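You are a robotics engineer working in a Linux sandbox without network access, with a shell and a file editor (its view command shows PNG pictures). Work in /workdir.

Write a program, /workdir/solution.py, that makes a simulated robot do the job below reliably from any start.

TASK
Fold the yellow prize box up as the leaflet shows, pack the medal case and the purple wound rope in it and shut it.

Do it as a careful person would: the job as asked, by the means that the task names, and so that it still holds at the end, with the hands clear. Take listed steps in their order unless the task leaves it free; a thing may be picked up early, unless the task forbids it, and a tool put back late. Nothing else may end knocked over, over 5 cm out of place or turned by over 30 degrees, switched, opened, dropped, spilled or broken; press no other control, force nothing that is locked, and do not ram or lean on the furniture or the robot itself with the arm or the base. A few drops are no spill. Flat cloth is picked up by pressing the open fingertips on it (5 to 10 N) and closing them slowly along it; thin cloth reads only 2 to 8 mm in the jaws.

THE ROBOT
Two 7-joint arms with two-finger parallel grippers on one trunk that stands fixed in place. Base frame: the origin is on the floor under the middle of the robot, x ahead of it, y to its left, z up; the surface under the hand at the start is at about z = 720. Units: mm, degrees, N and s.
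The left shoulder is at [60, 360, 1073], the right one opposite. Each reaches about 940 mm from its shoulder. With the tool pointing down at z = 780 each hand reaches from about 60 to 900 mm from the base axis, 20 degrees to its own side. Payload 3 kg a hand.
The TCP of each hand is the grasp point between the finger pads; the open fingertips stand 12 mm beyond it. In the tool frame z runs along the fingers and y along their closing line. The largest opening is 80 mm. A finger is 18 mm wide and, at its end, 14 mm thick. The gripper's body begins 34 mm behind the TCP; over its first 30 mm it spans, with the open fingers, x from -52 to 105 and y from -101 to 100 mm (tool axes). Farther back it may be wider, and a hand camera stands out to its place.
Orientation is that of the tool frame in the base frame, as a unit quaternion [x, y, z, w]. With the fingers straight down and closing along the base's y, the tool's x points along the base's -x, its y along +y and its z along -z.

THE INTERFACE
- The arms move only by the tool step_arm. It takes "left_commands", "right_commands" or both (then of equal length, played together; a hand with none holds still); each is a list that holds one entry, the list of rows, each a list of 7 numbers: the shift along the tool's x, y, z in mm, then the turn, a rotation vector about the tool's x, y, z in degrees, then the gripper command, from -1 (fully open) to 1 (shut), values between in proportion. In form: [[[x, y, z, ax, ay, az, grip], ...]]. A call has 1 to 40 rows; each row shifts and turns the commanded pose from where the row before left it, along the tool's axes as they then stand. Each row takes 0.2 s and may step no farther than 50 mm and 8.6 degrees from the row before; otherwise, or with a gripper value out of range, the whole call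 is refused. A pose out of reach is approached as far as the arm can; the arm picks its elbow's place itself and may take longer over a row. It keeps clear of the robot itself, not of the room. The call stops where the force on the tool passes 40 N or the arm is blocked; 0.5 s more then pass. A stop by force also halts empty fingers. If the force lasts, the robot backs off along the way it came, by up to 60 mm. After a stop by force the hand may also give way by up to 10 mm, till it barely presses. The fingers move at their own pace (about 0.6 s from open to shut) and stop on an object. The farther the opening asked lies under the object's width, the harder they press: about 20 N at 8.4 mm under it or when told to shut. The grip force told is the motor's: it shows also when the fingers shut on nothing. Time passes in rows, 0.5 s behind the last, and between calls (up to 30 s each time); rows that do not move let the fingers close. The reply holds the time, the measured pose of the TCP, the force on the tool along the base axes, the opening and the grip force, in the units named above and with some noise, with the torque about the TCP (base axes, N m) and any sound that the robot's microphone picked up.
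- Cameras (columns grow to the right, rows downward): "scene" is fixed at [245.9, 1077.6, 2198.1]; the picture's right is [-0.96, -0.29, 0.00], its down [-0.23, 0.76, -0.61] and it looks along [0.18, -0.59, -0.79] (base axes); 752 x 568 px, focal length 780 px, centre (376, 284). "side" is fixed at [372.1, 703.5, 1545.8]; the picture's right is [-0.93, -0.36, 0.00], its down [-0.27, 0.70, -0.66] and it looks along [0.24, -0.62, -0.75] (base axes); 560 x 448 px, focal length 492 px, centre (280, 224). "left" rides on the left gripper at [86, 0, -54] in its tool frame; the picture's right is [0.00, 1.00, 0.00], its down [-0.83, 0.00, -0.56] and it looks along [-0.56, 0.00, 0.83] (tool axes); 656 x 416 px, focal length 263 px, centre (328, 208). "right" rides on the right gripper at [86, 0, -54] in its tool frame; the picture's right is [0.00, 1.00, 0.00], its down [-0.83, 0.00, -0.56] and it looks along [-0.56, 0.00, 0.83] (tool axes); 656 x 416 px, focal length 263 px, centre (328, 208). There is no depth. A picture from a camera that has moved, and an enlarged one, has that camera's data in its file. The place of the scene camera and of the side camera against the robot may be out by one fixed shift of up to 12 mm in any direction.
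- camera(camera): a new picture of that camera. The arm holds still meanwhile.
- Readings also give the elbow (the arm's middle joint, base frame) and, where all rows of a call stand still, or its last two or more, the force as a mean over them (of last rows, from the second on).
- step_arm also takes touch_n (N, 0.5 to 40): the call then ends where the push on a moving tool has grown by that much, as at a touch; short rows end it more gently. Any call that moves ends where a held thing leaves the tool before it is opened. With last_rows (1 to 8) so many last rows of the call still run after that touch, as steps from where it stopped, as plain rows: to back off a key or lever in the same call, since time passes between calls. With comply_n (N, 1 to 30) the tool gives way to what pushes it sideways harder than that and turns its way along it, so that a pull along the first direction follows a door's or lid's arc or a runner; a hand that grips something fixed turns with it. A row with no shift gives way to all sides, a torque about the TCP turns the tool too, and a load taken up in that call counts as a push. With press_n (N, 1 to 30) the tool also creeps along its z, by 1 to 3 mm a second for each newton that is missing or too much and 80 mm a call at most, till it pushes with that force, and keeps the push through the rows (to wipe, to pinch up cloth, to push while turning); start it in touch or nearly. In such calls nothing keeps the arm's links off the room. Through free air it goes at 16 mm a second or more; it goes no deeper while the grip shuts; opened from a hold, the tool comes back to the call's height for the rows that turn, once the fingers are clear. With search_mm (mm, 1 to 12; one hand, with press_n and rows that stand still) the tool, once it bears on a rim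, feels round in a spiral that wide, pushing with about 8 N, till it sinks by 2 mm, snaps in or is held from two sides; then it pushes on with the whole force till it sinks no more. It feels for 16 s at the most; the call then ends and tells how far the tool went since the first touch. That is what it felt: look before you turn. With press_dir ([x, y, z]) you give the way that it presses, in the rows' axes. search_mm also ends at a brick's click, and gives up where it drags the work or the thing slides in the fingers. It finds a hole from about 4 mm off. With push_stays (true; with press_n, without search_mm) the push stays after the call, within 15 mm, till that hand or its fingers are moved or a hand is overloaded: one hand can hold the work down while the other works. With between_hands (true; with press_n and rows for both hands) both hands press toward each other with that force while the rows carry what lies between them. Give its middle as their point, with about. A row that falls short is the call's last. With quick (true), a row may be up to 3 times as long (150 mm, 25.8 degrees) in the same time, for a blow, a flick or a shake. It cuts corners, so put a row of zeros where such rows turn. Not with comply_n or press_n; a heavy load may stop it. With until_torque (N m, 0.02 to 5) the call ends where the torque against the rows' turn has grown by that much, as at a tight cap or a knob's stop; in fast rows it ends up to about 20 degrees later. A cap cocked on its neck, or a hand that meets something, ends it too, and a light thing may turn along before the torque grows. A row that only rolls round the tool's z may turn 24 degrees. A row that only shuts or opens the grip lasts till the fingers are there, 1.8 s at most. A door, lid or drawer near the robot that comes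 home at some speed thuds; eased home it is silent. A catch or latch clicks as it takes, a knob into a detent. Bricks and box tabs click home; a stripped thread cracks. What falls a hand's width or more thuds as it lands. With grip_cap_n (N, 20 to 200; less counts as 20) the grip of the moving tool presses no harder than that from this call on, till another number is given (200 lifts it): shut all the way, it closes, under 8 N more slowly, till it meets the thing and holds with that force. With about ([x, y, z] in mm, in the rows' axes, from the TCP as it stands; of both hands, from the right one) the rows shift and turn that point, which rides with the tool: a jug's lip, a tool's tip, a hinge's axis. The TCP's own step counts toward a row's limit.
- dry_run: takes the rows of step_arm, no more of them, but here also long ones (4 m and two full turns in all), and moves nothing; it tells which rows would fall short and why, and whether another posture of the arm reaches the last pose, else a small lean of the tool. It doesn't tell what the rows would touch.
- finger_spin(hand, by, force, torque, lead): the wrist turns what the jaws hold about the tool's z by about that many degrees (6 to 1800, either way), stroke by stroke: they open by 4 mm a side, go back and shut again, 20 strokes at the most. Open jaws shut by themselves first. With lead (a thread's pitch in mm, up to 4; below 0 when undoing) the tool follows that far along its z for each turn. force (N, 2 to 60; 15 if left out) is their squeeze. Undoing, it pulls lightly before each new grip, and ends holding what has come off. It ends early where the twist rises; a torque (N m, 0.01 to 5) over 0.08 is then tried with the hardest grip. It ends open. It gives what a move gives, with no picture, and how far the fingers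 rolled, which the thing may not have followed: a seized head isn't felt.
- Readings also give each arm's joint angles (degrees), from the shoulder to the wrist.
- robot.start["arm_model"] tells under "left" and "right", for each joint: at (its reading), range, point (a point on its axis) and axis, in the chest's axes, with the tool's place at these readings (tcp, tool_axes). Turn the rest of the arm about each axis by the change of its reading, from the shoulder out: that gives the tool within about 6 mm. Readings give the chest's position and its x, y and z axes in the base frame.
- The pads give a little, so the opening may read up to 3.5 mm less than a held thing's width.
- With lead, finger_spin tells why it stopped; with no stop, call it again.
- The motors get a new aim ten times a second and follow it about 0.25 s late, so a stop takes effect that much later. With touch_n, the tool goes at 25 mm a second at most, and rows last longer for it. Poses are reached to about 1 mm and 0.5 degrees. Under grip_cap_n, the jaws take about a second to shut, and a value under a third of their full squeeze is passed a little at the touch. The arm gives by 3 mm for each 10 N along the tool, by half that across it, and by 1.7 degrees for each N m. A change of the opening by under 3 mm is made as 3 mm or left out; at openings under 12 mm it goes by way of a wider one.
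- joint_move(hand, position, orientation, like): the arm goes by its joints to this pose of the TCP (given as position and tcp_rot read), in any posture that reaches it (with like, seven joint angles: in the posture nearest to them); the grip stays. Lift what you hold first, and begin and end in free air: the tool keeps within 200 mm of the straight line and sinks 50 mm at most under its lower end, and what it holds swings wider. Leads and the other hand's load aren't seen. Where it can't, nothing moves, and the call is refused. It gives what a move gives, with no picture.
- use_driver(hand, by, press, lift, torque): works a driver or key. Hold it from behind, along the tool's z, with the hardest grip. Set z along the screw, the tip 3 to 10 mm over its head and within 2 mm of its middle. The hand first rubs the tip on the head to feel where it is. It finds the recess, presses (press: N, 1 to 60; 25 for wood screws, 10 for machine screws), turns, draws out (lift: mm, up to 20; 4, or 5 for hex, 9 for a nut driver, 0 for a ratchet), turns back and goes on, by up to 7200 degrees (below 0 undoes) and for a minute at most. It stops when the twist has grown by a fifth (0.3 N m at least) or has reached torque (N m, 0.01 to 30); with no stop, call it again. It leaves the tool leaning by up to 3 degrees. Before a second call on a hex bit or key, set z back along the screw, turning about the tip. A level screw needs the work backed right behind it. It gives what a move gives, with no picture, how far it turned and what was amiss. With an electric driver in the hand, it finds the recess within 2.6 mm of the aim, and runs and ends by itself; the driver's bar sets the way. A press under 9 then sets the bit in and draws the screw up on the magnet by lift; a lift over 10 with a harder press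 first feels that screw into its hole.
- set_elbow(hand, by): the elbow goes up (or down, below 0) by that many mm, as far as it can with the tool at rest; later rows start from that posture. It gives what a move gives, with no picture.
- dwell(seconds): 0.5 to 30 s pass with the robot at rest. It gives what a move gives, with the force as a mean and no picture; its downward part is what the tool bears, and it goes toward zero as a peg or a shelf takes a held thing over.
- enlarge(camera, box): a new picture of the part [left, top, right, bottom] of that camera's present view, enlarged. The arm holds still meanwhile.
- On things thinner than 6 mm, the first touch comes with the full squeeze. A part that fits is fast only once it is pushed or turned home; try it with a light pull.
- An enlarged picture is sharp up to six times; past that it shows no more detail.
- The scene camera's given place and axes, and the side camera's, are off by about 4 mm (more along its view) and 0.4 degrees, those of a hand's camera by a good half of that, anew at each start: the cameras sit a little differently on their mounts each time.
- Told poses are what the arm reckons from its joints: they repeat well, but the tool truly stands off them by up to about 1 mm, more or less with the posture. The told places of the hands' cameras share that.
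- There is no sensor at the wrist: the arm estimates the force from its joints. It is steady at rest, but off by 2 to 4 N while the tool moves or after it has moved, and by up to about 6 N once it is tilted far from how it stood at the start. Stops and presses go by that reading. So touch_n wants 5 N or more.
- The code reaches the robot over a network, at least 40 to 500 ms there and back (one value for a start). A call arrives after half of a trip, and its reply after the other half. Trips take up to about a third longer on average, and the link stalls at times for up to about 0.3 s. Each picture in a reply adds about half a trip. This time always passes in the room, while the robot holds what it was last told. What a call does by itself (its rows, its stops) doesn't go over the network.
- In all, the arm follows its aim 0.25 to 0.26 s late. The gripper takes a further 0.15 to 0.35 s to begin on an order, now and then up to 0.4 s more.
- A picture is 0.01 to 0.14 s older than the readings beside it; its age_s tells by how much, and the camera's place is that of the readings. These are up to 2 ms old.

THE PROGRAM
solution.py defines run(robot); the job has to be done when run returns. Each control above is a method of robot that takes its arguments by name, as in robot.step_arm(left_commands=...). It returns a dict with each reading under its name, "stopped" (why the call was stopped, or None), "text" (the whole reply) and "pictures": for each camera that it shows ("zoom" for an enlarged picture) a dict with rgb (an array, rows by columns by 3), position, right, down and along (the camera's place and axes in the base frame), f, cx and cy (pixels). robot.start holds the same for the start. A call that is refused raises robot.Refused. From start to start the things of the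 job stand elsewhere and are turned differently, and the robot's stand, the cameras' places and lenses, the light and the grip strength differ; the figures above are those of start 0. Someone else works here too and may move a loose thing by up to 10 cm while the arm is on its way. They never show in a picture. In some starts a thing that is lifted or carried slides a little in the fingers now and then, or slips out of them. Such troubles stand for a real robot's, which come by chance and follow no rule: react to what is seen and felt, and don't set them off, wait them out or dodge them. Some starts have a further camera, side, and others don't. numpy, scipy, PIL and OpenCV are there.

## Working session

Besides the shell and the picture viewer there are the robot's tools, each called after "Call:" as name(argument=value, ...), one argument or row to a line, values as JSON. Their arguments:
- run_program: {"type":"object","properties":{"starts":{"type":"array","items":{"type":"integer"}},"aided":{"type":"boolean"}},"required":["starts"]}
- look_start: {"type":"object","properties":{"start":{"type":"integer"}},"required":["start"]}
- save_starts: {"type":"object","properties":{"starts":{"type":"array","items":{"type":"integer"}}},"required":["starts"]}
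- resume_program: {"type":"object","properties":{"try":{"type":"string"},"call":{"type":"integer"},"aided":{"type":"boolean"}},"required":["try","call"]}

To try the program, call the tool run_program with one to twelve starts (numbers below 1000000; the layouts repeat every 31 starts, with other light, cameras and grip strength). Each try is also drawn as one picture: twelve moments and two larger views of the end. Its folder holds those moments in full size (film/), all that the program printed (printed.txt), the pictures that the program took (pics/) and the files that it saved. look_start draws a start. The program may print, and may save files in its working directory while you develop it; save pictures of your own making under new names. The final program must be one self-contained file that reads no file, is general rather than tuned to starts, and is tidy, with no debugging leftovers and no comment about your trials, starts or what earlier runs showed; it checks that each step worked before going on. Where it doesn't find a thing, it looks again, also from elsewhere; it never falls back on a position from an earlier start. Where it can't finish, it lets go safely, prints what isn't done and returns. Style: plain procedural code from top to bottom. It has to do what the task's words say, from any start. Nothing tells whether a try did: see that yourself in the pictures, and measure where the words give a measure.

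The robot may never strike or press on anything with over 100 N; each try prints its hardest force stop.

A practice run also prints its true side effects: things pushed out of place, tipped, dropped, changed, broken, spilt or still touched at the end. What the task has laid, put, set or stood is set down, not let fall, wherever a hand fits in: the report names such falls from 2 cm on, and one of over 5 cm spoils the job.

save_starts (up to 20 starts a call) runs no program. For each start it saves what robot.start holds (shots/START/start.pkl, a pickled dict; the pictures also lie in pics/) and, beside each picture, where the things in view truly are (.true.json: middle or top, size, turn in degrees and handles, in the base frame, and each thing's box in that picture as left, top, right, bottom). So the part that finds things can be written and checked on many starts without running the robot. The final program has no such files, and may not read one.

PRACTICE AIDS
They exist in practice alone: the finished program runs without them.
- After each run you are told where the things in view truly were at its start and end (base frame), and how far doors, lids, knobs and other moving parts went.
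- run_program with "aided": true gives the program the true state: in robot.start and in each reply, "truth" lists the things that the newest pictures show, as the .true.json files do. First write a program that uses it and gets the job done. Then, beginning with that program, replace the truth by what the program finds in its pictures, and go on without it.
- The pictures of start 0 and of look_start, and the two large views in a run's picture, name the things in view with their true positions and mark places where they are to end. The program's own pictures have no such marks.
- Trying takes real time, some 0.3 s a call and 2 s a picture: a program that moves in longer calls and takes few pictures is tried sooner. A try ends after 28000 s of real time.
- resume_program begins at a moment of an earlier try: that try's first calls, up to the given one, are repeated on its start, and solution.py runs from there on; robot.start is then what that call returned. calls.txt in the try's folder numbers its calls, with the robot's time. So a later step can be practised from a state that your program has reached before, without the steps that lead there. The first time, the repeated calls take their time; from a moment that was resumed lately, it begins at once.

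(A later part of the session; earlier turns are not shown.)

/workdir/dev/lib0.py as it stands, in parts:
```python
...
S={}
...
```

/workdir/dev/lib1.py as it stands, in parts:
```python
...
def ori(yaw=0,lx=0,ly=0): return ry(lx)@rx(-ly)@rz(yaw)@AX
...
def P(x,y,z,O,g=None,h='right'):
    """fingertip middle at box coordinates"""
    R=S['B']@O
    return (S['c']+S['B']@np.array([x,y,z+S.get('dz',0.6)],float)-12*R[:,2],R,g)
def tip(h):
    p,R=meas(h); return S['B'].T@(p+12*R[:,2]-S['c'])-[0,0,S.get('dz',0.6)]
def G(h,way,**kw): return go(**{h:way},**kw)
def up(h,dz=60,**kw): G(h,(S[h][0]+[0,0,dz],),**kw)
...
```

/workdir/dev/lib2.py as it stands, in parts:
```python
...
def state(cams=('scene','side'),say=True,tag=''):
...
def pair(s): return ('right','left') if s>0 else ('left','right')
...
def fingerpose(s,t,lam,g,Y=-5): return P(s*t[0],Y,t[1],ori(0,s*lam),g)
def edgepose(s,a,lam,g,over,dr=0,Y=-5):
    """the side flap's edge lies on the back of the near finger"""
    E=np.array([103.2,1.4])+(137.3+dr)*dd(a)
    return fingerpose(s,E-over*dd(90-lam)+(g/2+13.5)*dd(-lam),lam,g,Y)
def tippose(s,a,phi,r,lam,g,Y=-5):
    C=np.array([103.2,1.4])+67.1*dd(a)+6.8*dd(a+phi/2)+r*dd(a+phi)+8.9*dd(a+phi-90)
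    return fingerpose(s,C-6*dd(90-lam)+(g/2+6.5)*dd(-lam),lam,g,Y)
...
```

Call:
resume_program(
  try="runs/070_start18",
  call=246,
  aided=true,
)

```text
start 18: the program ran to its end; ended at 451 s after 37 calls; force stops 0; side effects: prize box left side is still touched; prize box left inner is still touched; picture: runs/071_start18/film.png
truly, at the start (base frame, mm): yellow prize box middle [506.0, 49.0, 721.0], turned -82.0 degrees; medal case middle [592.0, -296.0, 728.0], turned 169.0 degrees; yellow prize box inside top [510.0, 50.0, 723.0], turned -82.0 degrees; purple wound rope middle [644.0, 465.0, 736.0], turned -83.0 degrees; yellow prize box right inner wall middle [534.0, -159.0, 721.0], turned to 0.0 degrees (shut 90.0, open 0.0); yellow prize box right wall top middle [529.0, -123.0, 721.0], turned to 0.0 degrees (shut 90.0, open 0.0); yellow prize box right outer wall middle [524.0, -86.0, 721.0], turned to -0.0 degrees (shut 90.0, open 0.0); yellow prize box right front ear middle [436.0, -86.0, 721.0], turned to -0.0 degrees (shut 90.0, open 0.0); yellow prize box right back ear middle [609.0, -63.0, 721.0], turned to 0.0 degrees (shut 90.0, open 0.0); yellow prize box left inner wall middle [479.0, 258.0, 721.0], turned to 0.0 degrees (shut 90.0, open 0.0); yellow prize box left wall top middle [484.0, 222.0, 721.0], turned to 0.0 degrees (shut 90.0, open 0.0); yellow prize box right lid wing middle [696.0, -43.0, 721.0], turned to 0.0 degrees (shut 90.0, open 0.0); yellow prize box left back ear middle [577.0, 184.0, 721.0], turned to 0.0 degrees (shut 90.0, open 0.0); yellow prize box left outer wall middle [488.0, 185.0, 721.0], turned to -0.0 degrees (shut 90.0, open 0.0); yellow prize box front wall middle [418.0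, 38.0, 721.0], turned to 0.0 degrees (shut 90.0, open 0.0); yellow prize box left lid wing middle [666.0, 188.0, 721.0], turned to 0.0 degrees (shut 90.0, open 0.0)
truly, at the end (base frame, mm): yellow prize box middle [448.0, 31.0, 721.0], turned -92.0 degrees; medal case middle [592.0, -296.0, 728.0], turned 169.0 degrees; yellow prize box inside top [452.0, 31.0, 723.0], turned -92.0 degrees; purple wound rope middle [644.0, 465.0, 736.0], turned -83.0 degrees; yellow prize box left inner wall middle [451.0, 114.0, 760.0], turned to 73.7 degrees (shut 90.0, open 0.0); yellow prize box left outer wall middle [451.0, 135.0, 755.0], turned to 88.7 degrees (shut 90.0, open 0.0); yellow prize box left front ear middle [418.0, 132.0, 755.0], turned to 89.4 degrees (shut 90.0, open 0.0); yellow prize box left wall top middle [451.0, 132.0, 789.0], turned to 80.8 degrees (shut 90.0, open 0.0); yellow prize box left back ear middle [486.0, 130.0, 757.0], turned to 89.2 degrees (shut 90.0, open 0.0); yellow prize box front wall middle [390.0, 33.0, 755.0], turned to 86.0 degrees (shut 90.0, open 0.0); yellow prize box back wall middle [508.0, 29.0, 755.0], turned to 82.2 degrees (shut 90.0, open 0.0); yellow prize box left lid wing middle [523.0, 146.0, 841.0], turned to 0.2 degrees (shut 90.0, open 0.0); yellow prize box right inner wall middle [442.0, -171.0, 763.0], turned to 0.9 degrees (shut 90.0, open 0.0); yellow prize box right lid wing middle [517.0, -88.0, 841.0], turned to 0.2 degrees (shut 90.0, open 0.0); yellow prize box lid middle [520.0, 29.0, 841.0], turned to -0.1 degrees (shut 90.0, open 0.0); yellow prize box right wall top middle [443.0, -138.0, 748.0], turned to 0.8 degrees (shut 90.0, open 0.0)
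truly, parts that move: yellow prize box right inner wall turns from 90 (shut) to 0 (open) degrees: 0 at the start, 0 to 1.3 on the way, 0.9 at the end; yellow prize box right wall top turns from 90 (shut) to 0 (open) degrees: 0 at the start, 0 to 1.3 on the way, 0.8 at the end; yellow prize box right outer wall turns from 90 (shut) to 0 (open) degrees: -0 at the start, -0 to 24.5 on the way, 22.2 at the end; yellow prize box right front ear turns from 90 (shut) to 0 (open) degrees: -0 at the start, -0 to 90.1 on the way, 90 at the end; yellow prize box right back ear turns from 90 (shut) to 0 (open) degrees: 0 at the start, 0 to 93.2 on the way, 87.4 at the end; yellow prize box left inner wall turns from 90 (shut) to 0 (open) degrees: 0 at the start, 0 to 75.9 on the way, 73.7 at the end; yellow prize box left wall top turns from 90 (shut) to 0 (open) degrees: 0 at the start, 0 to 98 on the way, 80.8 at the end; yellow prize box right lid wing turns from 90 (shut) to 0 (open) degrees: 0 at the start, 0 to 0.2 on the way, 0.2 at the end
 [] t=414 box [443.9  21.5] -90.8 tilt 0 back=87 bearR=88 fearR=90 front=86 innerL=1 innerR=1 outerR=22 topL=1 topR=1
t=422.4 L [-84.3  -4.9  66.4] e=[-0.4  0.1  0.6] a=0.4 F=[-1.7  0.5  1.8] w=49.7 | R [100.1  24.4  42. ] e=[-0.3 -0.  -0.4] a=0.1 F=[ 0.2  0.3 -0.2] w=2.6 | 
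 [level] t=422 box [443.1  21.4] -90.4 tilt 0 back?=87 bearL=93 bearR=89 fearL=92 fearR=90 front?=86 innerL=12 innerR=1 outerL=89 outerR=22 topL=72 topR=1
 [down] t=425 box [443.2  21.3] -90.4 tilt 0 back?=87 bearL=90 bearR=89 fearL=90 fearR=90 front?=86 innerL=37 innerR=1 outerL=89 outerR=22 topL=98 topR=1
t=433.6 L [-98.2  -4.7  28.6] e=[0.9 0.3 0.6] a=0.3 F=[ 3.6  0.5 -0.8] w=20.8 | R [99.2 24.1 42.1] e=[-1.1 -0.3 -0.3] a=0.3 F=[-1.6 -0.6  0.1] w=2.6 | 
 [16] t=434 box [445.1  23.7] -91.7 tilt 0 back?=87 bearL=89 bearR=87 fearL=89 fearR=90 front?=86 innerL=67 innerR=1 outerL=89 outerR=22 topL=96 topR=1
  q left [-96.4, -35.6, 135.4, 139.1, 82.6, 32.3, -32.6] [142.8, 136.0, 1295.8]
  q right [73.2, 33.2, -31.7, 146.5, 1.1, -12.5, 46.3] [167.9, -149.9, 1299.0]
t=436.1 R [100.2  24.6  41.8] e=[-0.2  0.1 -0.6] a=0.5 F=[-0.2 -0.5 -0.2] w=29.6 | 
 [R open] t=436 box [445.4  24.6] -91.5 tilt 0 back?=87 bearL=89 bearR=87 fearL=89 fearR=90 front=86 innerL=69 innerR=1 outerL=89 outerR=22 topL=94 topR=1
 [R away] t=440 box [445.6  24.4] -91.4 tilt 0 back=84 bearL=89 bearR?=87 fearL=89 fearR?=90 front=86 innerL=71 innerR=1 outerL=89 outerR?=22 topL=93 topR=1
 [upright] t=441 box [447.8  26.3] -91.6 tilt 0 back=84 bearL=90 bearR?=87 fearL=89 fearR?=90 front=86 innerL=73 innerR=1 outerL=89 outerR?=22 topL=91 topR=1
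  CARD 0 left carr+ outerL 0 of 1
t=443.7 L [-96.5  -6.9  30.1] e=[0.4 0.6 3.1] a=1.0 F=[-2.2 -1.1  4.8] w=19.5 | 
 [shut] t=444 box [447.8  26.2] -91.5 tilt 0 back=84 bearL=90 bearR?=87 fearL=89 fearR?=90 front=86 innerL=74 innerR=1 outerL=89 outerR?=22 topL=90 topR=1
20.5
  CARD 1 left carr+ outerL 0 of 1
t=446.7 L [-96.5  -6.7  30. ] e=[0.5 0.7 3. ] a=0.9 F=[-3.8 -5.9 26. ] w=19.5 | 
 [pressed] t=447 box [447.9  26.3] -91.5 tilt 0 back=84 bearL=90 bearR?=87 fearL=89 fearR?=90 front=86 innerL=76 innerR=1 outerL=90 outerR?=22 topL=89 topR=1
 [open] t=450 box [448.1  30.9] -91.6 tilt 0 back=82 bearL=89 bearR?=87 fearL=89 fearR?=90 front=86 innerL=74 innerR=1 outerL=89 outerR?=22 topL=81 topR=1
```

```bash
cd /workdir; for r in 058 059 060 061 062 063; do echo == $r; grep -E '^ \[|heard|w=' runs/${r}_start18/printed.txt | sed -E 's/(bear|fear)[LR]\??=[-0-9]+ //g; s/front\??=[0-9]+ //' | cut -c1-190 | tail -22; done
```

```text
== 058
 [] t=391 box [441.6  21. ] -87.6 tilt 0 innerR=58 outerR=89 topR=98
t=394.4 L [-43.7 -57.6  44.2] e=[1.6 0.6 0.4] a=0.4 F=[ 4.8  0.6 -0.8] w=2.9 | R [95.9 -5.5 26.7] e=[-1.1 -0.5  0.7] a=0.3 F=[-6.7 -2.5  1.1] w=22.1 | 
 [20] t=394 box [441.9  18.6] -88.0 tilt 0 innerR=71 outerL=1 outerR=89 topR=93
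t=397.4 L [-44.9 -58.2  43.9] e=[2.4 0.5 0.2] a=0.5 F=[ 6.4  1.3 -1.5] w=2.9 | R [97.7 -5.1 27.9] e=[-2.2 -0.1  1.9] a=0.5 F=[-8.  -2.4  1.9] w=15.6 | 
 [14] t=397 box [441.9  18. ] -88.1 tilt 0 innerR=95 outerL=1 outerR=89 topR=76
t=399.8 R [98.5 -4.4 28.6] e=[-1.3  0.6  2.6] a=0.3 F=[-5.3 -0.7  4.2] w=8.8 | 
 [shut] t=400 box [441.9  19.2] -87.9 tilt 0 innerR=111 outerR=90 topR=69
t=403.2 R [98.6 -4.6 28.5] e=[-2.4  0.9  2.5] a=0.3 F=[-1.3  0.   1.6] w=21.8 | 
 [open] t=403 box [441.9  20.8] -87.6 tilt 0 innerR=98 outerR=89 topR=74
t=405.2 R [100.   -4.9  25.3] e=[0.2 0.1 1.3] a=0.4 F=[-1.8  0.3  2.4] w=22.1 | 
 [24] t=405 box [441.7  20.3] -87.7 tilt 0 innerR=97 outerR=89 topR=74
t=407.1 R [99.5 -4.4 25.2] e=[-0.3  0.6  3.2] a=0.7 F=[-3.  -0.9  7.8] w=22.1 | 
 [22] t=407 box [441.8  20.3] -87.7 tilt 0 innerR=97 outerR=89 topR=74
t=409.1 R [99.5 -4.3 25.1] e=[-0.3  0.6  5.1] a=0.6 F=[-1.6 -2.9 12.7] w=22.1 | 
 [20] t=409 box [441.8  20.3] -87.7 tilt 0 innerR=97 outerR=89 topR=75
t=410.8 R [99.4 -4.2 25. ] e=[-0.4  0.7  7. ] a=0.6 F=[-2.2 -2.4 14.6] w=22.1 | 
 [18] t=411 box [441.8  20.3] -87.7 tilt 0 innerR=97 outerR=89 topR=75
t=412.6 R [100.7  -4.9  87.6] e=[ 0.9  0.1 -0.4] a=0.6 F=[-0.4  0.2  0.2] w=21.8 | 
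 [] t=413 box [441.8  21.2] -87.5 tilt 1 innerR=61 outerL=1 outerR=51 topR=54
== 059
 [] t=400 box [442.   20.2] -87.8 tilt 0 innerR=111 outerR=90 topR=70
t=403.2 R [99.1 -5.3 28.1] e=[-0.5  0.1  0. ] a=0.0 F=[-0.2 -0.5  0.6] w=29.9 | 
 [open] t=403 box [442.1  21.4] -87.3 tilt 0 innerR=107 outerR=90 topR=70
t=404.9 R [102.2  -7.2  95.7] e=[ 1.5 -0.8 -2.4] a=0.5 F=[1.1 0.7 0.2] w=29.9 | 
 [] t=407 box [442.1  21.4] -87.3 tilt 0 innerR=107 outerR=90 topR=70
 [] t=418 box [442.1  21.5] -87.3 tilt 0 innerR=107 outerR=90 topR=70
== 060
 [] t=394 box [441.7  19.3] -87.9 tilt 0 innerR=71 outerR=89 topR=92
t=398.0 L [-44.2 -57.7  43.9] e=[1.2 0.5 0. ] a=0.4 F=[ 8.2  1.4 -1. ] w=2.9 | R [97.8 -5.2 27.7] e=[-1.9 -0.2  1.7] a=0.2 F=[-8.7 -2.3  3.8] w=16.9 | 
 [16] t=398 box [442.3  18. ] -88.2 tilt 0 innerR=91 outerR=89 topR=78
t=399.9 R [96.6 -4.9 27. ] e=[-3.1  0.1  6. ] a=0.3 F=[-8.1 -6.2 14.1] w=16.9 | 
 [press] t=400 box [442.2  17.9] -88.1 tilt 0 innerR=92 outerR=89 topR=78
t=403.1 R [98.7 -3.9 27. ] e=[-1.1  1.1  6. ] a=0.5 F=[-4.4 -4.7 14.4] w=8.8 | 
 [shut] t=403 box [442.7  19.2] -87.8 tilt 0 innerR=110 outerR=90 topR=70
t=404.9 R [99.8 -4.8 27. ] e=[-0.   0.1  8. ] a=0.5 F=[-2.  -7.2 19.3] w=8.8 | 
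 [press] t=405 box [443.   19.2] -87.8 tilt 0 innerR=110 outerR=90 topR=70
t=408.3 R [99.4 -4.9 27. ] e=[-0.4  0.3  8. ] a=0.3 F=[1.1 0.9 0.2] w=29.9 | 
 [open] t=408 box [442.2  21.1] -87.3 tilt 0 innerR=109 outerR=90 topR=70
t=410.1 R [103.2  -5.5  88.2] e=[ 1.3 -0.1 -0.8] a=0.5 F=[ 0.6 -1.4  0.8] w=29.9 | 
 [] t=410 box [442.1  21.1] -87.3 tilt 0 innerR=109 outerR=90 topR=70
== 061
 [] t=410 box [442.1  21.1] -87.3 tilt 0 innerR=109 outerR=90 topR=70
t=414.3 R [98.8 -3.9 73.2] e=[-0.2  1.1  0.2] a=0.1 F=[-0.2 -0.2  0.9] w=0.0 | 
 [73] t=414 box [442.1  21.1] -87.3 tilt 0 innerR=109 outerR=90 topR=70
t=416.2 R [99.  -4.  71.8] e=[0.  1.  1.8] a=0.1 F=[ 0.5 -0.4  4.8] w=0.0 | 
 [70] t=416 box [442.2  21.2] -87.2 tilt 0 innerR=109 outerR=90 topR=70
t=418.0 R [98.9 -4.  71.6] e=[-0.   1.   3.6] a=0.2 F=[ 1.6 -2.4 11.4] w=0.0 | 
 [68] t=418 box [442.2  21.2] -87.2 tilt 0 innerR=109 outerR=90 topR=70
t=419.8 R [98.6 -3.9 71.6] e=[-0.3  1.1  5.6] a=0.2 F=[ 1.9 -3.3 14.1] w=0.0 | 
 [66] t=420 box [442.2  21.3] -87.2 tilt 0 innerR=109 outerR=90 topR=69
t=421.6 R [98.3 -4.  71.6] e=[-0.7  1.   7.6] a=0.2 F=[ 3.2 -4.8 18.9] w=0.0 | 
 [64] t=422 box [442.3  21.3] -87.2 tilt 0 innerR=109 outerR=90 topR=69
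t=423.3 R [98.7 -4.8 93.9] e=[-0.3  0.4 -0.1] a=0.1 F=[-0.9 -0.2 -0.6] w=0.0 | 
 [] t=423 box [442.2  21.2] -87.2 tilt 0 innerR=109 outerR=90 topR=70
== 062
 [] t=410 box [442.1  21.1] -87.3 tilt 0 innerR=109 outerR=90 topR=70
== 063
 [] t=410 box [442.1  21.1] -87.3 tilt 0 innerR=109 outerR=90 topR=70
 [FAILED] t=436 box [442.7  21.2] -87.5 tilt 0 innerR=109 outerR=90 topR=70 wingL=1
```

```bash
cd /workdir; cut -c1-40 runs/071_start18/calls.txt | sed -n '247,270p' | tr '\n' ';'
cat >> dev/lib2.py <<'E'
def st(t):
    B,c=S['B'],S['c']; state(tag=t); S['B'],S['c']=B,c
def roll(s,g=50):
    h,o=pair(s); n='RL'[s<0]; S['moving']=['outer'+n,'top'+n,'inner'+n]
    G(h,[edgepose(s,38,25,g,18,50),edgepose(s,23,25,g,18,22)],quiet=True)
    G(h,[edgepose(s,a,25,g,18) for a in range(25,66,5)]+[tippose(s,a,0,55,25,g) for a in range(70,91,5)],v=60,quiet=True)
    G(h,[tippose(s,90,f,np.interp(f,[0,90],[55,42]),np.interp(f,[30,90],[25,20]),g) for f in range(10,91,10)],v=50,quiet=True); st('level')
    G(h,fingerpose(s,(90,28),20,g),v=40,quiet=True); st('down')
def seat(s):
    h,o=pair(s)
    G(h,fingerpose(s,(90,29),-12,None),v=30,w=20,quiet=True); st('leant')
    G(h,fingerpose(s,(103,29),-12,0),hold=5,v=15,grip_cap_n=200); st('shut'); print(S['r'][h+'_grasp_force'])
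    G(h,fingerpose(s,(100,28),0,None),v=30,w=15); st('upright')
    G(h,(None,),hold=5,grip_cap_n=20); print(S['r'][h+'_grasp_force'])
    G(h,(None,),hold=8,press_n=28); st('pressed')
    G(h,(None,None,30),hold=3,quiet=True); up(h,6,quiet=True); state(tag='open')
E
cat > dev/e28.py <<'E'
def job(robot):
    state(); S['A'].update(front=86,back=87,bearL=93,fearL=92); S['rightg']=0; s=-1
    S['moving']=['bearR','back','lid','tuck','wingR','outerL','topL','innerL']
    G('left',fingerpose(s,(90,28),18,36),v=30,hold=2,quiet=True); st('36')
    G('right',(None,None,30),hold=3); st('R open')
    p,R,=S['right']
    G('right',[(p-R[:,2]*60,),P(200,-5,160,ori(0),50)],quiet=True); st('R away')
    seat(-1)
E
./m dev/e28.py
```

```text
247 413.7 s camera;248 413.9 s camera;249 416.1 s step_arm;250 419.7 s step_arm;251 422.4 s step_arm;252 422.6 s camera;253 422.8 s camera;254 424.6 s step_arm;255 424.8 s camera;256 425.1 s camera;257 426.0 s step_arm;258 427.7 s step_arm;259 428.6 s step_arm;260 430.5 s step_arm;261 431.9 s step_arm;262 433.6 s step_arm;263 433.8 s camera;264 434.1 s camera;265 436.1 s step_arm;266 436.2 s camera;267 436.5 s camera;268 439.6 s step_arm;269 439.7 s camera;270 440.0 s camera;
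```

Call:
resume_program(
  try="runs/071_start18",
  call=254,
  aided=true,
)

```text
start 18: the program ran to its end; ended at 449 s after 28 calls; force stops 0; side effects: prize box left side is still touched; prize box left inner is still touched; picture: runs/072_start18/film.png
truly, at the start (base frame, mm): yellow prize box middle [506.0, 49.0, 721.0], turned -82.0 degrees; medal case middle [592.0, -296.0, 728.0], turned 169.0 degrees; yellow prize box inside top [510.0, 50.0, 723.0], turned -82.0 degrees; purple wound rope middle [644.0, 465.0, 736.0], turned -83.0 degrees; yellow prize box right inner wall middle [534.0, -159.0, 721.0], turned to 0.0 degrees (shut 90.0, open 0.0); yellow prize box right wall top middle [529.0, -123.0, 721.0], turned to 0.0 degrees (shut 90.0, open 0.0); yellow prize box right outer wall middle [524.0, -86.0, 721.0], turned to -0.0 degrees (shut 90.0, open 0.0); yellow prize box right front ear middle [436.0, -86.0, 721.0], turned to -0.0 degrees (shut 90.0, open 0.0); yellow prize box right back ear middle [609.0, -63.0, 721.0], turned to 0.0 degrees (shut 90.0, open 0.0); yellow prize box left inner wall middle [479.0, 258.0, 721.0], turned to 0.0 degrees (shut 90.0, open 0.0); yellow prize box left wall top middle [484.0, 222.0, 721.0], turned to 0.0 degrees (shut 90.0, open 0.0); yellow prize box right lid wing middle [696.0, -43.0, 721.0], turned to 0.0 degrees (shut 90.0, open 0.0); yellow prize box left back ear middle [577.0, 184.0, 721.0], turned to 0.0 degrees (shut 90.0, open 0.0); yellow prize box left outer wall middle [488.0, 185.0, 721.0], turned to -0.0 degrees (shut 90.0, open 0.0); yellow prize box front wall middle [418.0, 38.0, 721.0], turned to 0.0 degrees (shut 90.0, open 0.0); yellow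 prize box left lid wing middle [666.0, 188.0, 721.0], turned to 0.0 degrees (shut 90.0, open 0.0)
truly, at the end (base frame, mm): yellow prize box middle [443.0, 29.0, 721.0], turned -91.0 degrees; medal case middle [592.0, -296.0, 728.0], turned 169.0 degrees; yellow prize box inside top [447.0, 29.0, 723.0], turned -91.0 degrees; purple wound rope middle [644.0, 465.0, 736.0], turned -83.0 degrees; yellow prize box left inner wall middle [444.0, 113.0, 762.0], turned to 92.5 degrees (shut 90.0, open 0.0); yellow prize box left outer wall middle [444.0, 133.0, 755.0], turned to 88.8 degrees (shut 90.0, open 0.0); yellow prize box left front ear middle [411.0, 129.0, 755.0], turned to 89.4 degrees (shut 90.0, open 0.0); yellow prize box left wall top middle [444.0, 130.0, 790.0], turned to 63.6 degrees (shut 90.0, open 0.0); yellow prize box left back ear middle [481.0, 128.0, 758.0], turned to 89.2 degrees (shut 90.0, open 0.0); yellow prize box front wall middle [385.0, 30.0, 755.0], turned to 85.8 degrees (shut 90.0, open 0.0); yellow prize box back wall middle [505.0, 28.0, 755.0], turned to 79.5 degrees (shut 90.0, open 0.0); yellow prize box left lid wing middle [522.0, 144.0, 840.0], turned to 0.2 degrees (shut 90.0, open 0.0); yellow prize box right inner wall middle [440.0, -173.0, 763.0], turned to 0.8 degrees (shut 90.0, open 0.0); yellow prize box right lid wing middle [519.0, -89.0, 840.0], turned to 0.2 degrees (shut 90.0, open 0.0); yellow prize box lid middle [520.0, 28.0, 840.0], turned to -0.1 degrees (shut 90.0, open 0.0); yellow prize box right wall top middle [441.0, -140.0, 748.0], turned to 0.6 degrees (shut 90.0, open 0.0)
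truly, parts that move: yellow prize box right inner wall turns from 90 (shut) to 0 (open) degrees: 0 at the start, 0 to 1 on the way, 0.8 at the end; yellow prize box right wall top turns from 90 (shut) to 0 (open) degrees: 0 at the start, 0 to 0.9 on the way, 0.6 at the end; yellow prize box right outer wall turns from 90 (shut) to 0 (open) degrees: -0 at the start, -0 to 22.3 on the way, 22.2 at the end; yellow prize box right front ear turns from 90 (shut) to 0 (open) degrees: -0 at the start, -0 to 90 on the way, 90 at the end; yellow prize box right back ear turns from 90 (shut) to 0 (open) degrees: 0 at the start, 0 to 88.9 on the way, 88.6 at the end; yellow prize box left inner wall turns from 90 (shut) to 0 (open) degrees: 0 at the start, 0 to 119.1 on the way, 92.5 at the end; yellow prize box left wall top turns from 90 (shut) to 0 (open) degrees: 0 at the start, 0 to 97.8 on the way, 63.6 at the end; yellow prize box right lid wing turns from 90 (shut) to 0 (open) degrees: 0 at the start, 0 to 0.2 on the way, 0.2 at the end
 [] t=425 box [443.2  21.3] -90.4 tilt 0 bearL=90 bearR=89 fearL=90 fearR=90 innerL=37 innerR=1 outerL=89 outerR=22 topL=98 topR=1
 [36] t=426 box [443.1  21.6] -90.5 tilt 0 back?=87 bearL=89 bearR=89 fearL=89 fearR=90 front=86 innerL=46 innerR=1 outerL=89 outerR=22 topL=98 topR=1
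t=428.8 R [100.   24.3  42.1] e=[-0.1 -0.1  0.1] a=0.1 F=[-0.5  1.2 -0.8] w=29.6 | 
 [R open] t=429 box [443.1  21.9] -90.5 tilt 0 back?=87 bearL=89 bearR=89 fearL=89 fearR=90 front=86 innerL=46 innerR=1 outerL=89 outerR=22 topL=98 topR=1
 [R away] t=432 box [443.   21.7] -90.6 tilt 0 back=85 bearL=89 bearR?=89 fearL=89 fearR?=90 front=86 innerL=49 innerR=1 outerL=89 outerR?=22 topL=95 topR=1
 [leant] t=434 box [443.1  17.8] -90.5 tilt 0 back=85 bearL=90 bearR?=89 fearL=89 fearR?=90 front=86 innerL=60 innerR=1 outerL=89 outerR?=22 topL=94 topR=1
t=437.6 L [-101.9   -5.    30. ] e=[ 0.9 -0.1  1.1] a=1.2 F=[-0.6  2.   4.1] w=11.4 | 
 [shut] t=438 box [443.3  20.3] -90.3 tilt 0 back=82 bearL=90 bearR?=89 fearL=90 fearR?=90 front=86 innerL=113 innerR=1 outerL=90 outerR?=22 topL=67 topR=1
44.7
t=439.6 L [-100.    -4.9   29.5] e=[0.1 0.  1.5] a=0.5 F=[0.2 0.8 5.8] w=8.8 | 
 [upright] t=440 box [443.4  20.1] -90.3 tilt 0 back=82 bearL=90 bearR?=89 fearL=90 fearR?=90 front=86 innerL=119 innerR=1 outerL=90 outerR?=22 topL=60 topR=1
t=441.9 L [-99.9  -4.9  29.5] e=[0.2 0.  1.5] a=0.7 F=[0.6 0.4 5.8] w=8.8 | 
31.6
t=444.4 L [-99.8  -4.8  29.3] e=[0.3 0.1 1.3] a=0.6 F=[-1.7 -4.2 26.7] w=8.8 | 
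 [pressed] t=444 box [443.5  19.9] -90.4 tilt 0 back=82 bearL=90 bearR?=89 fearL=90 fearR?=90 front=86 innerL=118 innerR=1 outerL=90 outerR?=22 topL=61 topR=1
 [open] t=448 box [442.9  28.7] -90.7 tilt 0 back=80 bearL=89 bearR?=89 fearL=89 fearR?=90 front=86 innerL=93 innerR=1 outerL=89 outerR?=22 topL=64 topR=1
```

```bash
cd /workdir; cat dev/e23.py; for r in 064 066; do echo == $r; grep -E '^ \[|heard|w=' runs/${r}_start18/printed.txt | sed -E 's/(bear|fear)[LR]\??=[-0-9]+ //g; s/front\??=[0-9]+ //' | cut -c1-190 | tail -22; done; grep -n -i "slot" *.py dev/*.py | head
```

```text
def st(t):
    state(say=False); A=S['A']; o,p,i=[A[k+'R'] for k in('outer','top','inner')]
    q=np.array([103.2,1.4])+67.1*dd(o)+6.8*dd(o+p)+65.8*dd(o+p+i)
    print(t,o,p,i,np.round(q,2).tolist(),'tip',tip('right'),'F',S['B'].T@S['r']['right_force'],S['r']['right_gripper_width'],S['r']['right_grasp_force'])
def job(robot):
    state(); S['check']=0; h='right'; s=1
    G(h,[P(100,-5,90,ori(0),20),P(100,-5,29,ori(0),20)],quiet=True); st('down')
    G(h,(None,None,6),hold=6,quiet=True); st('sq')
    for z in (24,21,18,16):
        G(h,P(100,-5,z,ori(0)),v=15,hold=2,quiet=True); st(z)
    G(h,(None,None,30),hold=3,quiet=True); st('open')
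    up(h,70,quiet=True); st('up')
== 064
 [] t=410 box [442.1  21.1] -87.3 tilt 0 innerR=109 outerR=90 topR=70
   >> heard: click, click
== 066
 [] t=414 box [442.9  14.7] -88.7 tilt 0 back=87 innerL=1 innerR=1 outerL=23 topL=1 topR=1
 [up] t=421 box [442.2  15.1] -89.0 tilt 0 back?=87 innerL=1 innerR=5 outerL=23 outerR=86 topL=1 topR=6
 [FAILED] t=421 box [442.2  15.1] -89.0 tilt 0 back?=87 innerL=1 innerR=5 outerL=23 outerR=86 topL=1 topR=6
```

```bash
cd /workdir; cat runs/064_start18/printed.txt | cut -c1-200; python3 - <<'E'
import numpy as np
dd=lambda a:np.array([np.cos(np.radians(a)),np.sin(np.radians(a))])
for o,p,i in ((89.6,82.7,97),(90,70,109),(90,61,118)):
    print(np.array([103.2,1.4])+67.1*dd(o)+6.8*dd(o+p),np.array([103.2,1.4])+67.1*dd(o)+6.8*dd(o+p)+67.4*dd(o+p+i))
E
```

```text
 [] t=410 box [442.1  21.1] -87.3 tilt 0 bearL=93 bearR=93 fearL=92 fearR=90 front=86 innerR=109 outerR=90 topR=70
down 89.8 69.5 109.0 [95.12, 5.13] tip [99.5 -4.2 29. ] F [-0.6 -0.1 -0.1] 20.0 0.2
sq 90.0 69.8 110.3 [96.93, 5.05] tip [99.4 -4.3 29.1] F [-0.5  0.  -0.4] 9.1 30.0
24 90.0 69.8 110.3 [96.93, 5.05] tip [99.5 -4.4 29. ] F [ 2.1 -3.7 12.4] 9.1 30.3
21 90.2 69.7 110.3 [96.81, 5.04] tip [99.4 -4.4 29. ] F [ 3.4 -6.1 20.2] 9.1 30.4
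18 90.3 70.9 109.1 [96.76, 4.89] tip [99.1 -4.3 28.9] F [ 5.1 -8.5 27.7] 9.1 29.8
   >> heard: click, click
16 90.3 82.6 97.8 [96.9, 3.54] tip [99.4 -3.6 25.5] F [ 4.  -7.1 23.7] 9.4 19.0
open 89.6 82.7 97.0 [96.13, 3.61] tip [99.2 -2.8 25.4] F [ 0.8 -0.1  0.9] 30.4 0.1
up 89.6 82.7 96.9 [96.01, 3.62] tip [99.5 -4.1 85.7] F [-0.1  0.2  0.3] 30.4 0.0
[96.92975681 69.40947088] [96.10633095  2.01450097]
[96.81009018 70.82573697] [95.63379798  3.43600232]
[97.25258599 71.79670542] [96.0762938   4.40697076]
```

```bash
cd /workdir; cut -c1-40 runs/072_start18/calls.txt | sed -n '262,282p' | tr '\n' ';'
cat > dev/e29.py <<'E'
def st(t,n='L',h='left'):
    B,c=S['B'],S['c']; state(say=False); S['B'],S['c']=B,c; A=S['A']; o,p,i=[A[k+n] for k in('outer','top','inner')]
    q=np.array([103.2,1.4])+67.1*dd(o)+6.8*dd(o+p)+65.8*dd(o+p+i)
    print(t,o,p,i,A.get('back'),np.round(q,2).tolist(),'tip',tip(h),'F',S['B'].T@S['r'][h+'_force'],S['r'][h+'_gripper_width'],S['r'][h+'_grasp_force'])
def job(robot):
    state(); S['check']=0; h='left'; s=-1; S['leftg']=0
    G(h,(None,None,7),hold=5,quiet=True); st('light')
    G(h,fingerpose(s,(100,29),0,None),v=30,w=15,quiet=True); st('upright')
    for z in (26,24,22,20,18):
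        G(h,fingerpose(s,(100,z),0,None),v=15,hold=2,quiet=True); st(z)
    G(h,(None,None,30),hold=3,quiet=True); st('open')
    up(h,70,quiet=True); st('up')
E
./m dev/e29.py
```

```text
262 429.2 s camera;263 431.6 s step_arm;264 431.8 s camera;265 432.0 s camera;266 434.4 s step_arm;267 434.6 s camera;268 434.8 s camera;269 437.6 s step_arm;270 437.8 s camera;271 438.0 s camera;272 439.6 s step_arm;273 439.7 s camera;274 440.0 s camera;275 441.9 s step_arm;276 444.4 s step_arm;277 444.6 s camera;278 444.8 s camera;279 447.4 s step_arm;280 448.2 s step_arm;281 448.4 s camera;282 448.6 s camera;
```

Call:
resume_program(
  try="runs/072_start18",
  call=269,
  aided=true,
)

```text
start 18: the program ran to its end; ended at 457 s after 29 calls; force stops 0; side effects: none; picture: runs/073_start18/film.png
truly, at the start (base frame, mm): yellow prize box middle [506.0, 49.0, 721.0], turned -82.0 degrees; medal case middle [592.0, -296.0, 728.0], turned 169.0 degrees; yellow prize box inside top [510.0, 50.0, 723.0], turned -82.0 degrees; purple wound rope middle [644.0, 465.0, 736.0], turned -83.0 degrees; yellow prize box right inner wall middle [534.0, -159.0, 721.0], turned to 0.0 degrees (shut 90.0, open 0.0); yellow prize box right wall top middle [529.0, -123.0, 721.0], turned to 0.0 degrees (shut 90.0, open 0.0); yellow prize box right outer wall middle [524.0, -86.0, 721.0], turned to -0.0 degrees (shut 90.0, open 0.0); yellow prize box right front ear middle [436.0, -86.0, 721.0], turned to -0.0 degrees (shut 90.0, open 0.0); yellow prize box right back ear middle [609.0, -63.0, 721.0], turned to 0.0 degrees (shut 90.0, open 0.0); yellow prize box left inner wall middle [479.0, 258.0, 721.0], turned to 0.0 degrees (shut 90.0, open 0.0); yellow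 prize box left wall top middle [484.0, 222.0, 721.0], turned to 0.0 degrees (shut 90.0, open 0.0); yellow prize box right lid wing middle [696.0, -43.0, 721.0], turned to 0.0 degrees (shut 90.0, open 0.0); yellow prize box left back ear middle [577.0, 184.0, 721.0], turned to 0.0 degrees (shut 90.0, open 0.0); yellow prize box left outer wall middle [488.0, 185.0, 721.0], turned to -0.0 degrees (shut 90.0, open 0.0); yellow prize box front wall middle [418.0, 38.0, 721.0], turned to 0.0 degrees (shut 90.0, open 0.0); yellow prize box left lid wing middle [666.0, 188.0, 721.0], turned to 0.0 degrees (shut 90.0, open 0.0)
truly, at the end (base frame, mm): yellow prize box middle [444.0, 20.0, 721.0], turned -90.0 degrees; medal case middle [592.0, -296.0, 728.0], turned 169.0 degrees; yellow prize box inside top [448.0, 20.0, 723.0], turned -90.0 degrees; purple wound rope middle [644.0, 465.0, 736.0], turned -83.0 degrees; yellow prize box left wall top middle [445.0, 119.0, 790.0], turned to 71.9 degrees (shut 90.0, open 0.0); yellow prize box left inner wall middle [445.0, 116.0, 758.0], turned to 107.2 degrees (shut 90.0, open 0.0); yellow prize box left outer wall middle [445.0, 123.0, 755.0], turned to 90.2 degrees (shut 90.0, open 0.0); yellow prize box left front ear middle [412.0, 120.0, 755.0], turned to 89.8 degrees (shut 90.0, open 0.0); yellow prize box left back ear middle [480.0, 119.0, 757.0], turned to 89.7 degrees (shut 90.0, open 0.0); yellow prize box left lid wing middle [517.0, 136.0, 841.0], turned to 0.2 degrees (shut 90.0, open 0.0); yellow prize box right lid wing middle [515.0, -98.0, 841.0], turned to 0.2 degrees (shut 90.0, open 0.0); yellow prize box lid middle [516.0, 19.0, 841.0], turned to -0.1 degrees (shut 90.0, open 0.0); yellow prize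 box front wall middle [386.0, 20.0, 755.0], turned to 85.8 degrees (shut 90.0, open 0.0); yellow prize box right inner wall middle [442.0, -182.0, 763.0], turned to 0.8 degrees (shut 90.0, open 0.0); yellow prize box back wall middle [504.0, 19.0, 755.0], turned to 82.3 degrees (shut 90.0, open 0.0); yellow prize box right wall top middle [443.0, -149.0, 748.0], turned to 0.6 degrees (shut 90.0, open 0.0)
truly, parts that move: yellow prize box right inner wall turns from 90 (shut) to 0 (open) degrees: 0 at the start, 0 to 1 on the way, 0.8 at the end; yellow prize box right wall top turns from 90 (shut) to 0 (open) degrees: 0 at the start, 0 to 0.9 on the way, 0.6 at the end; yellow prize box right outer wall turns from 90 (shut) to 0 (open) degrees: -0 at the start, -0 to 22.4 on the way, 22.3 at the end; yellow prize box right front ear turns from 90 (shut) to 0 (open) degrees: -0 at the start, -0 to 90 on the way, 89.5 at the end; yellow prize box right back ear turns from 90 (shut) to 0 (open) degrees: 0 at the start, 0 to 88.8 on the way, 88.6 at the end; yellow prize box left inner wall turns from 90 (shut) to 0 (open) degrees: 0 at the start, 0 to 116.4 on the way, 107.2 at the end; yellow prize box left wall top turns from 90 (shut) to 0 (open) degrees: 0 at the start, 0 to 97.8 on the way, 71.9 at the end; yellow prize box right lid wing turns from 90 (shut) to 0 (open) degrees: 0 at the start, 0 to 0.2 on the way, 0.2 at the end
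 [] t=438 box [443.4  20.3] -90.3 tilt 0 back=82 fearL=90 front=86 innerL=113 innerR=1 outerL=90 outerR=22 topL=67 topR=1
light 90.4 65.5 114.3 81.7 [96.75, 5.48] tip [-102.6   -5.3   31.4] F [-0.7  2.   0.4] 11.4 24.4
upright 90.3 63.4 116.4 81.5 [96.87, 5.71] tip [-101.    -4.1   29.3] F [-2.5 -0.   2.2] 9.1 14.5
26 90.4 64.0 115.8 81.4 [96.83, 5.64] tip [-100.9   -4.1   29.2] F [-4.3  0.9 10.8] 9.1 14.2
24 90.4 67.1 112.9 81.5 [96.91, 5.3] tip [-100.9   -4.1   28.8] F [-5.5 -0.4 16.3] 9.1 14.6
22 90.3 69.3 110.7 81.7 [96.82, 5.07] tip [-100.8   -4.    27.3] F [-3.4  0.4 17.9] 9.1 14.9
20 90.3 71.2 108.9 81.9 [96.86, 4.86] tip [-100.7   -3.7   25.9] F [-2.8  0.6 18.4] 9.1 15.2
18 90.3 72.2 108.0 82.1 [96.94, 4.75] tip [-100.8   -3.9   24.6] F [-4.2  0.3 22. ] 9.1 14.3
open 90.2 71.9 107.2 82.3 [95.69, 4.79] tip [-101.    -4.    24.7] F [-1.6  0.7 -1. ] 30.4 0.0
up 90.2 71.9 107.2 82.3 [95.69, 4.79] tip [-99.1  -4.3  86.8] F [-1.8  0.3 -1.6] 30.4 0.0
```

```bash
cd /workdir; cut -c1-40 runs/073_start18/calls.txt | sed -n '286,298p' | tr '\n' ';'
python3 - <<'E'
s=open('dev/e29.py').read()
s=s[:s.index('def job')]+'''def job(robot):
    state(); S['check']=0; h='left'; s=-1; S['leftg']=7
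    S[h]=(S[h][0]-[0,0,6.6],S[h][1])
    for z in (16,14,13):
        G(h,fingerpose(s,(100,z),0,None),v=15,hold=2,quiet=True); st(z)
    G(h,(None,None,30),hold=3,quiet=True); st('open')
    up(h,70,quiet=True); st('up')
'''
open('dev/e29.py','w').write(s)
E
./m dev/e29.py
```

```text
286 448.1 s camera;287 449.5 s step_arm;288 449.6 s camera;289 449.9 s camera;290 451.2 s step_arm;291 451.4 s camera;292 451.6 s camera;293 454.2 s step_arm;294 454.4 s camera;295 454.6 s camera;296 456.0 s step_arm;297 456.1 s camera;298 456.4 s camera;
```

Call:
resume_program(
  try="runs/073_start18",
  call=290,
  aided=true,
)

```text
start 18: the program ran to its end; ended at 462 s after 17 calls; force stops 0; side effects: none; picture: runs/074_start18/film.png
truly, at the start (base frame, mm): yellow prize box middle [506.0, 49.0, 721.0], turned -82.0 degrees; medal case middle [592.0, -296.0, 728.0], turned 169.0 degrees; yellow prize box inside top [510.0, 50.0, 723.0], turned -82.0 degrees; purple wound rope middle [644.0, 465.0, 736.0], turned -83.0 degrees; yellow prize box right inner wall middle [534.0, -159.0, 721.0], turned to 0.0 degrees (shut 90.0, open 0.0); yellow prize box right wall top middle [529.0, -123.0, 721.0], turned to 0.0 degrees (shut 90.0, open 0.0); yellow prize box right outer wall middle [524.0, -86.0, 721.0], turned to -0.0 degrees (shut 90.0, open 0.0); yellow prize box right front ear middle [436.0, -86.0, 721.0], turned to -0.0 degrees (shut 90.0, open 0.0); yellow prize box right back ear middle [609.0, -63.0, 721.0], turned to 0.0 degrees (shut 90.0, open 0.0); yellow prize box left inner wall middle [479.0, 258.0, 721.0], turned to 0.0 degrees (shut 90.0, open 0.0); yellow prize box left wall top middle [484.0, 222.0, 721.0], turned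 to 0.0 degrees (shut 90.0, open 0.0); yellow prize box right lid wing middle [696.0, -43.0, 721.0], turned to 0.0 degrees (shut 90.0, open 0.0); yellow prize box left back ear middle [577.0, 184.0, 721.0], turned to 0.0 degrees (shut 90.0, open 0.0); yellow prize box left outer wall middle [488.0, 185.0, 721.0], turned to -0.0 degrees (shut 90.0, open 0.0); yellow prize box front wall middle [418.0, 38.0, 721.0], turned to 0.0 degrees (shut 90.0, open 0.0); yellow prize box left lid wing middle [666.0, 188.0, 721.0], turned to 0.0 degrees (shut 90.0, open 0.0)
truly, at the end (base frame, mm): yellow prize box middle [444.0, 19.0, 721.0], turned -90.0 degrees; medal case middle [592.0, -296.0, 728.0], turned 169.0 degrees; yellow prize box inside top [448.0, 19.0, 723.0], turned -90.0 degrees; purple wound rope middle [644.0, 465.0, 736.0], turned -83.0 degrees; yellow prize box left wall top middle [445.0, 119.0, 789.0], turned to 80.9 degrees (shut 90.0, open 0.0); yellow prize box left inner wall middle [445.0, 116.0, 757.0], turned to 99.3 degrees (shut 90.0, open 0.0); yellow prize box left outer wall middle [445.0, 123.0, 755.0], turned to 89.7 degrees (shut 90.0, open 0.0); yellow prize box left front ear middle [413.0, 120.0, 754.0], turned to 89.5 degrees (shut 90.0, open 0.0); yellow prize box left back ear middle [478.0, 119.0, 755.0], turned to 89.5 degrees (shut 90.0, open 0.0); yellow prize box left lid wing middle [509.0, 135.0, 842.0], turned to 0.2 degrees (shut 90.0, open 0.0); yellow prize box right lid wing middle [507.0, -98.0, 842.0], turned to 0.2 degrees (shut 90.0, open 0.0); yellow prize box lid middle [508.0, 19.0, 842.0], turned to -0.1 degrees (shut 90.0, open 0.0); yellow prize box front wall middle [388.0, 20.0, 755.0], turned to 87.9 degrees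 (shut 90.0, open 0.0); yellow prize box right inner wall middle [443.0, -183.0, 763.0], turned to 0.8 degrees (shut 90.0, open 0.0); yellow prize box back wall middle [502.0, 19.0, 755.0], turned to 86.0 degrees (shut 90.0, open 0.0); yellow prize box right wall top middle [443.0, -149.0, 748.0], turned to 0.6 degrees (shut 90.0, open 0.0)
truly, parts that move: yellow prize box right inner wall turns from 90 (shut) to 0 (open) degrees: 0 at the start, 0 to 0.8 on the way, 0.8 at the end; yellow prize box right wall top turns from 90 (shut) to 0 (open) degrees: 0 at the start, 0 to 0.6 on the way, 0.6 at the end; yellow prize box right outer wall turns from 90 (shut) to 0 (open) degrees: -0 at the start, -0 to 22.4 on the way, 22.2 at the end; yellow prize box right front ear turns from 90 (shut) to 0 (open) degrees: -0 at the start, -0 to -0 on the way, -0 at the end; yellow prize box right back ear turns from 90 (shut) to 0 (open) degrees: 0 at the start, 0 to 0 on the way, 0 at the end; yellow prize box left inner wall turns from 90 (shut) to 0 (open) degrees: 0 at the start, 0 to 116.4 on the way, 99.3 at the end; yellow prize box left wall top turns from 90 (shut) to 0 (open) degrees: 0 at the start, 0 to 80.9 on the way, 80.9 at the end; yellow prize box right lid wing turns from 90 (shut) to 0 (open) degrees: 0 at the start, 0 to 0.2 on the way, 0.2 at the end
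 [] t=451 box [444.   19.6] -90.5 tilt 0 back=82 fearL=90 front=86 innerL=108 innerR=1 outerL=90 outerR=22 topL=72 topR=1
16 90.3 73.5 106.7 82.3 [96.89, 4.6] tip [-101.3   -4.8   24.3] F [-6.6 -1.1 24.8] 9.4 15.2
14 90.2 78.5 101.8 82.6 [96.87, 4.03] tip [-101.3   -4.8   24.1] F [-7.8 -2.9 30.4] 9.4 15.5
   >> heard: click, click
13 90.1 80.3 100.0 83.1 [96.84, 3.84] tip [-101.3   -4.7   23.8] F [-8.2 -5.5 35.7] 9.4 16.0
open 89.7 80.9 99.3 86.0 [96.73, 3.81] tip [-101.3   -4.6   24. ] F [-2.8 -0.  -0.3] 30.4 0.2
up 89.7 80.9 99.3 86.0 [96.73, 3.81] tip [-99.4  -5.3  81.8] F [-2.3  0.5 -1.6] 30.4 0.1
```

```bash
cd /workdir; python3 - <<'E'
s=open('dev/e29.py').read()
s=s[:s.index('def job')]+'''def job(robot):
    state(); S['check']=0; h='left'; s=-1; S['leftg']=0
    G(h,fingerpose(s,(100,29),0,13),v=30,w=15,hold=2,quiet=True); st('upright')
    G(h,(None,None,9.3),hold=4,quiet=True); st('light')
    for z in (24,22,20,18,16,14):
        G(h,fingerpose(s,(100,z),0,None),v=15,hold=2,quiet=True); st(z)
        if 'click' in S['r']['text'] or S['A']['topL']>80: break
    G(h,(None,None,30),hold=3,quiet=True); st('open')
    up(h,70,quiet=True); st('up')
'''
open('dev/e29.py','w').write(s)
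E
./m dev/e29.py
```

```text
(no output)
```

Call:
resume_program(
  try="runs/072_start18",
  call=269,
  aided=true,
)

```text
start 18: the program ran to its end; ended at 459 s after 32 calls; force stops 0; side effects: prize box left side is still touched; prize box left inner is still touched; picture: runs/075_start18/film.png
truly, at the start (base frame, mm): yellow prize box middle [506.0, 49.0, 721.0], turned -82.0 degrees; medal case middle [592.0, -296.0, 728.0], turned 169.0 degrees; yellow prize box inside top [510.0, 50.0, 723.0], turned -82.0 degrees; purple wound rope middle [644.0, 465.0, 736.0], turned -83.0 degrees; yellow prize box right inner wall middle [534.0, -159.0, 721.0], turned to 0.0 degrees (shut 90.0, open 0.0); yellow prize box right wall top middle [529.0, -123.0, 721.0], turned to 0.0 degrees (shut 90.0, open 0.0); yellow prize box right outer wall middle [524.0, -86.0, 721.0], turned to -0.0 degrees (shut 90.0, open 0.0); yellow prize box right front ear middle [436.0, -86.0, 721.0], turned to -0.0 degrees (shut 90.0, open 0.0); yellow prize box right back ear middle [609.0, -63.0, 721.0], turned to 0.0 degrees (shut 90.0, open 0.0); yellow prize box left inner wall middle [479.0, 258.0, 721.0], turned to 0.0 degrees (shut 90.0, open 0.0); yellow prize box left wall top middle [484.0, 222.0, 721.0], turned to 0.0 degrees (shut 90.0, open 0.0); yellow prize box right lid wing middle [696.0, -43.0, 721.0], turned to 0.0 degrees (shut 90.0, open 0.0); yellow prize box left back ear middle [577.0, 184.0, 721.0], turned to 0.0 degrees (shut 90.0, open 0.0); yellow prize box left outer wall middle [488.0, 185.0, 721.0], turned to -0.0 degrees (shut 90.0, open 0.0); yellow prize box front wall middle [418.0, 38.0, 721.0], turned to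 0.0 degrees (shut 90.0, open 0.0); yellow prize box left lid wing middle [666.0, 188.0, 721.0], turned to 0.0 degrees (shut 90.0, open 0.0)
truly, at the end (base frame, mm): yellow prize box middle [438.0, 37.0, 752.0], turned -91.0 degrees; medal case middle [592.0, -296.0, 728.0], turned 169.0 degrees; yellow prize box inside top [442.0, 37.0, 753.0], turned -91.0 degrees; purple wound rope middle [644.0, 465.0, 736.0], turned -83.0 degrees; yellow prize box left inner wall middle [446.0, 108.0, 810.0], turned to 86.0 degrees (shut 90.0, open 0.0); yellow prize box left outer wall middle [445.0, 132.0, 807.0], turned to 88.6 degrees (shut 90.0, open 0.0); yellow prize box left wall top middle [450.0, 122.0, 840.0], turned to 64.8 degrees (shut 90.0, open 0.0); yellow prize box left front ear middle [412.0, 127.0, 811.0], turned to 89.8 degrees (shut 90.0, open 0.0); yellow prize box left back ear middle [482.0, 128.0, 803.0], turned to 89.1 degrees (shut 90.0, open 0.0); yellow prize box front wall middle [386.0, 29.0, 793.0], turned to 85.8 degrees (shut 90.0, open 0.0); yellow prize box left lid wing middle [535.0, 127.0, 880.0], turned to 0.2 degrees (shut 90.0, open 0.0); yellow prize box back wall middle [504.0, 31.0, 775.0], turned to 79.2 degrees (shut 90.0, open 0.0); yellow prize box right lid wing middle [531.0, -101.0, 830.0], turned to 0.2 degrees (shut 90.0, open 0.0); yellow prize box right inner wall middle [440.0, -169.0, 748.0], turned to 0.8 degrees (shut 90.0, open 0.0); yellow prize box lid middle [533.0, 13.0, 855.0], turned to -0.1 degrees (shut 90.0, open 0.0); yellow prize box right wall top middle [439.0, -133.0, 741.0], turned to 0.6 degrees (shut 90.0, open 0.0)
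truly, parts that move: yellow prize box right inner wall turns from 90 (shut) to 0 (open) degrees: 0 at the start, 0 to 0.8 on the way, 0.8 at the end; yellow prize box right wall top turns from 90 (shut) to 0 (open) degrees: 0 at the start, 0 to 0.6 on the way, 0.6 at the end; yellow prize box right outer wall turns from 90 (shut) to 0 (open) degrees: -0 at the start, -0 to 22.4 on the way, 22 at the end; yellow prize box right front ear turns from 90 (shut) to 0 (open) degrees: -0 at the start, -0 to 89.4 on the way, 89.4 at the end; yellow prize box right back ear turns from 90 (shut) to 0 (open) degrees: 0 at the start, 0 to 0 on the way, 0 at the end; yellow prize box left inner wall turns from 90 (shut) to 0 (open) degrees: 0 at the start, 0 to 113.2 on the way, 86 at the end; yellow prize box left wall top turns from 90 (shut) to 0 (open) degrees: 0 at the start, 0 to 69.3 on the way, 64.8 at the end; yellow prize box right lid wing turns from 90 (shut) to 0 (open) degrees: 0 at the start, 0 to 0.2 on the way, 0.2 at the end
 [] t=438 box [443.4  20.3] -90.3 tilt 0 back=82 fearL=90 front=86 innerL=113 innerR=1 outerL=90 outerR=22 topL=67 topR=1
upright 89.9 66.6 110.9 81.5 [94.1, 5.48] tip [-100.8   -4.3   28.4] F [-2.1 -0.4 -0.6] 11.4 1.1
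light 90.1 67.3 112.6 81.6 [96.81, 5.31] tip [-100.7   -4.3   28.5] F [-1.9 -0.4 -0.3] 9.4 5.0
24 90.3 68.4 111.6 81.7 [96.86, 5.17] tip [-100.5   -3.9   25.5] F [-2.4 -2.   7.3] 8.8 45.5
22 90.3 68.4 111.6 81.7 [96.86, 5.17] tip [-100.4   -3.8   25.5] F [-1.6 -2.5 12.8] 8.8 44.8
20 90.3 68.4 111.6 81.8 [96.86, 5.17] tip [-100.4   -3.8   25.5] F [-2.4 -3.5 19.2] 8.8 44.9
18 90.3 68.6 111.4 81.8 [96.85, 5.15] tip [-100.4   -3.7   25.5] F [-2.9 -5.2 24.7] 8.8 45.1
16 90.3 68.9 111.1 81.8 [96.84, 5.11] tip [-100.4   -3.7   25.4] F [-3.7 -6.5 31.1] 8.8 45.4
14 90.3 69.3 110.7 81.8 [96.82, 5.07] tip [-100.3   -3.6   25.3] F [-4.1 -7.4 37.1] 8.8 45.0
open 89.9 66.9 91.0 81.7 [72.21, 10.26] tip [-100.7   -3.1   25.6] F [-0.9  0.2  0.3] 29.9 0.2
up 88.6 64.8 86.1 79.2 [65.36, 14.83] tip [-99.6  -5.4  83.2] F [-1.5  0.6 -1.8] 29.9 0.4
```

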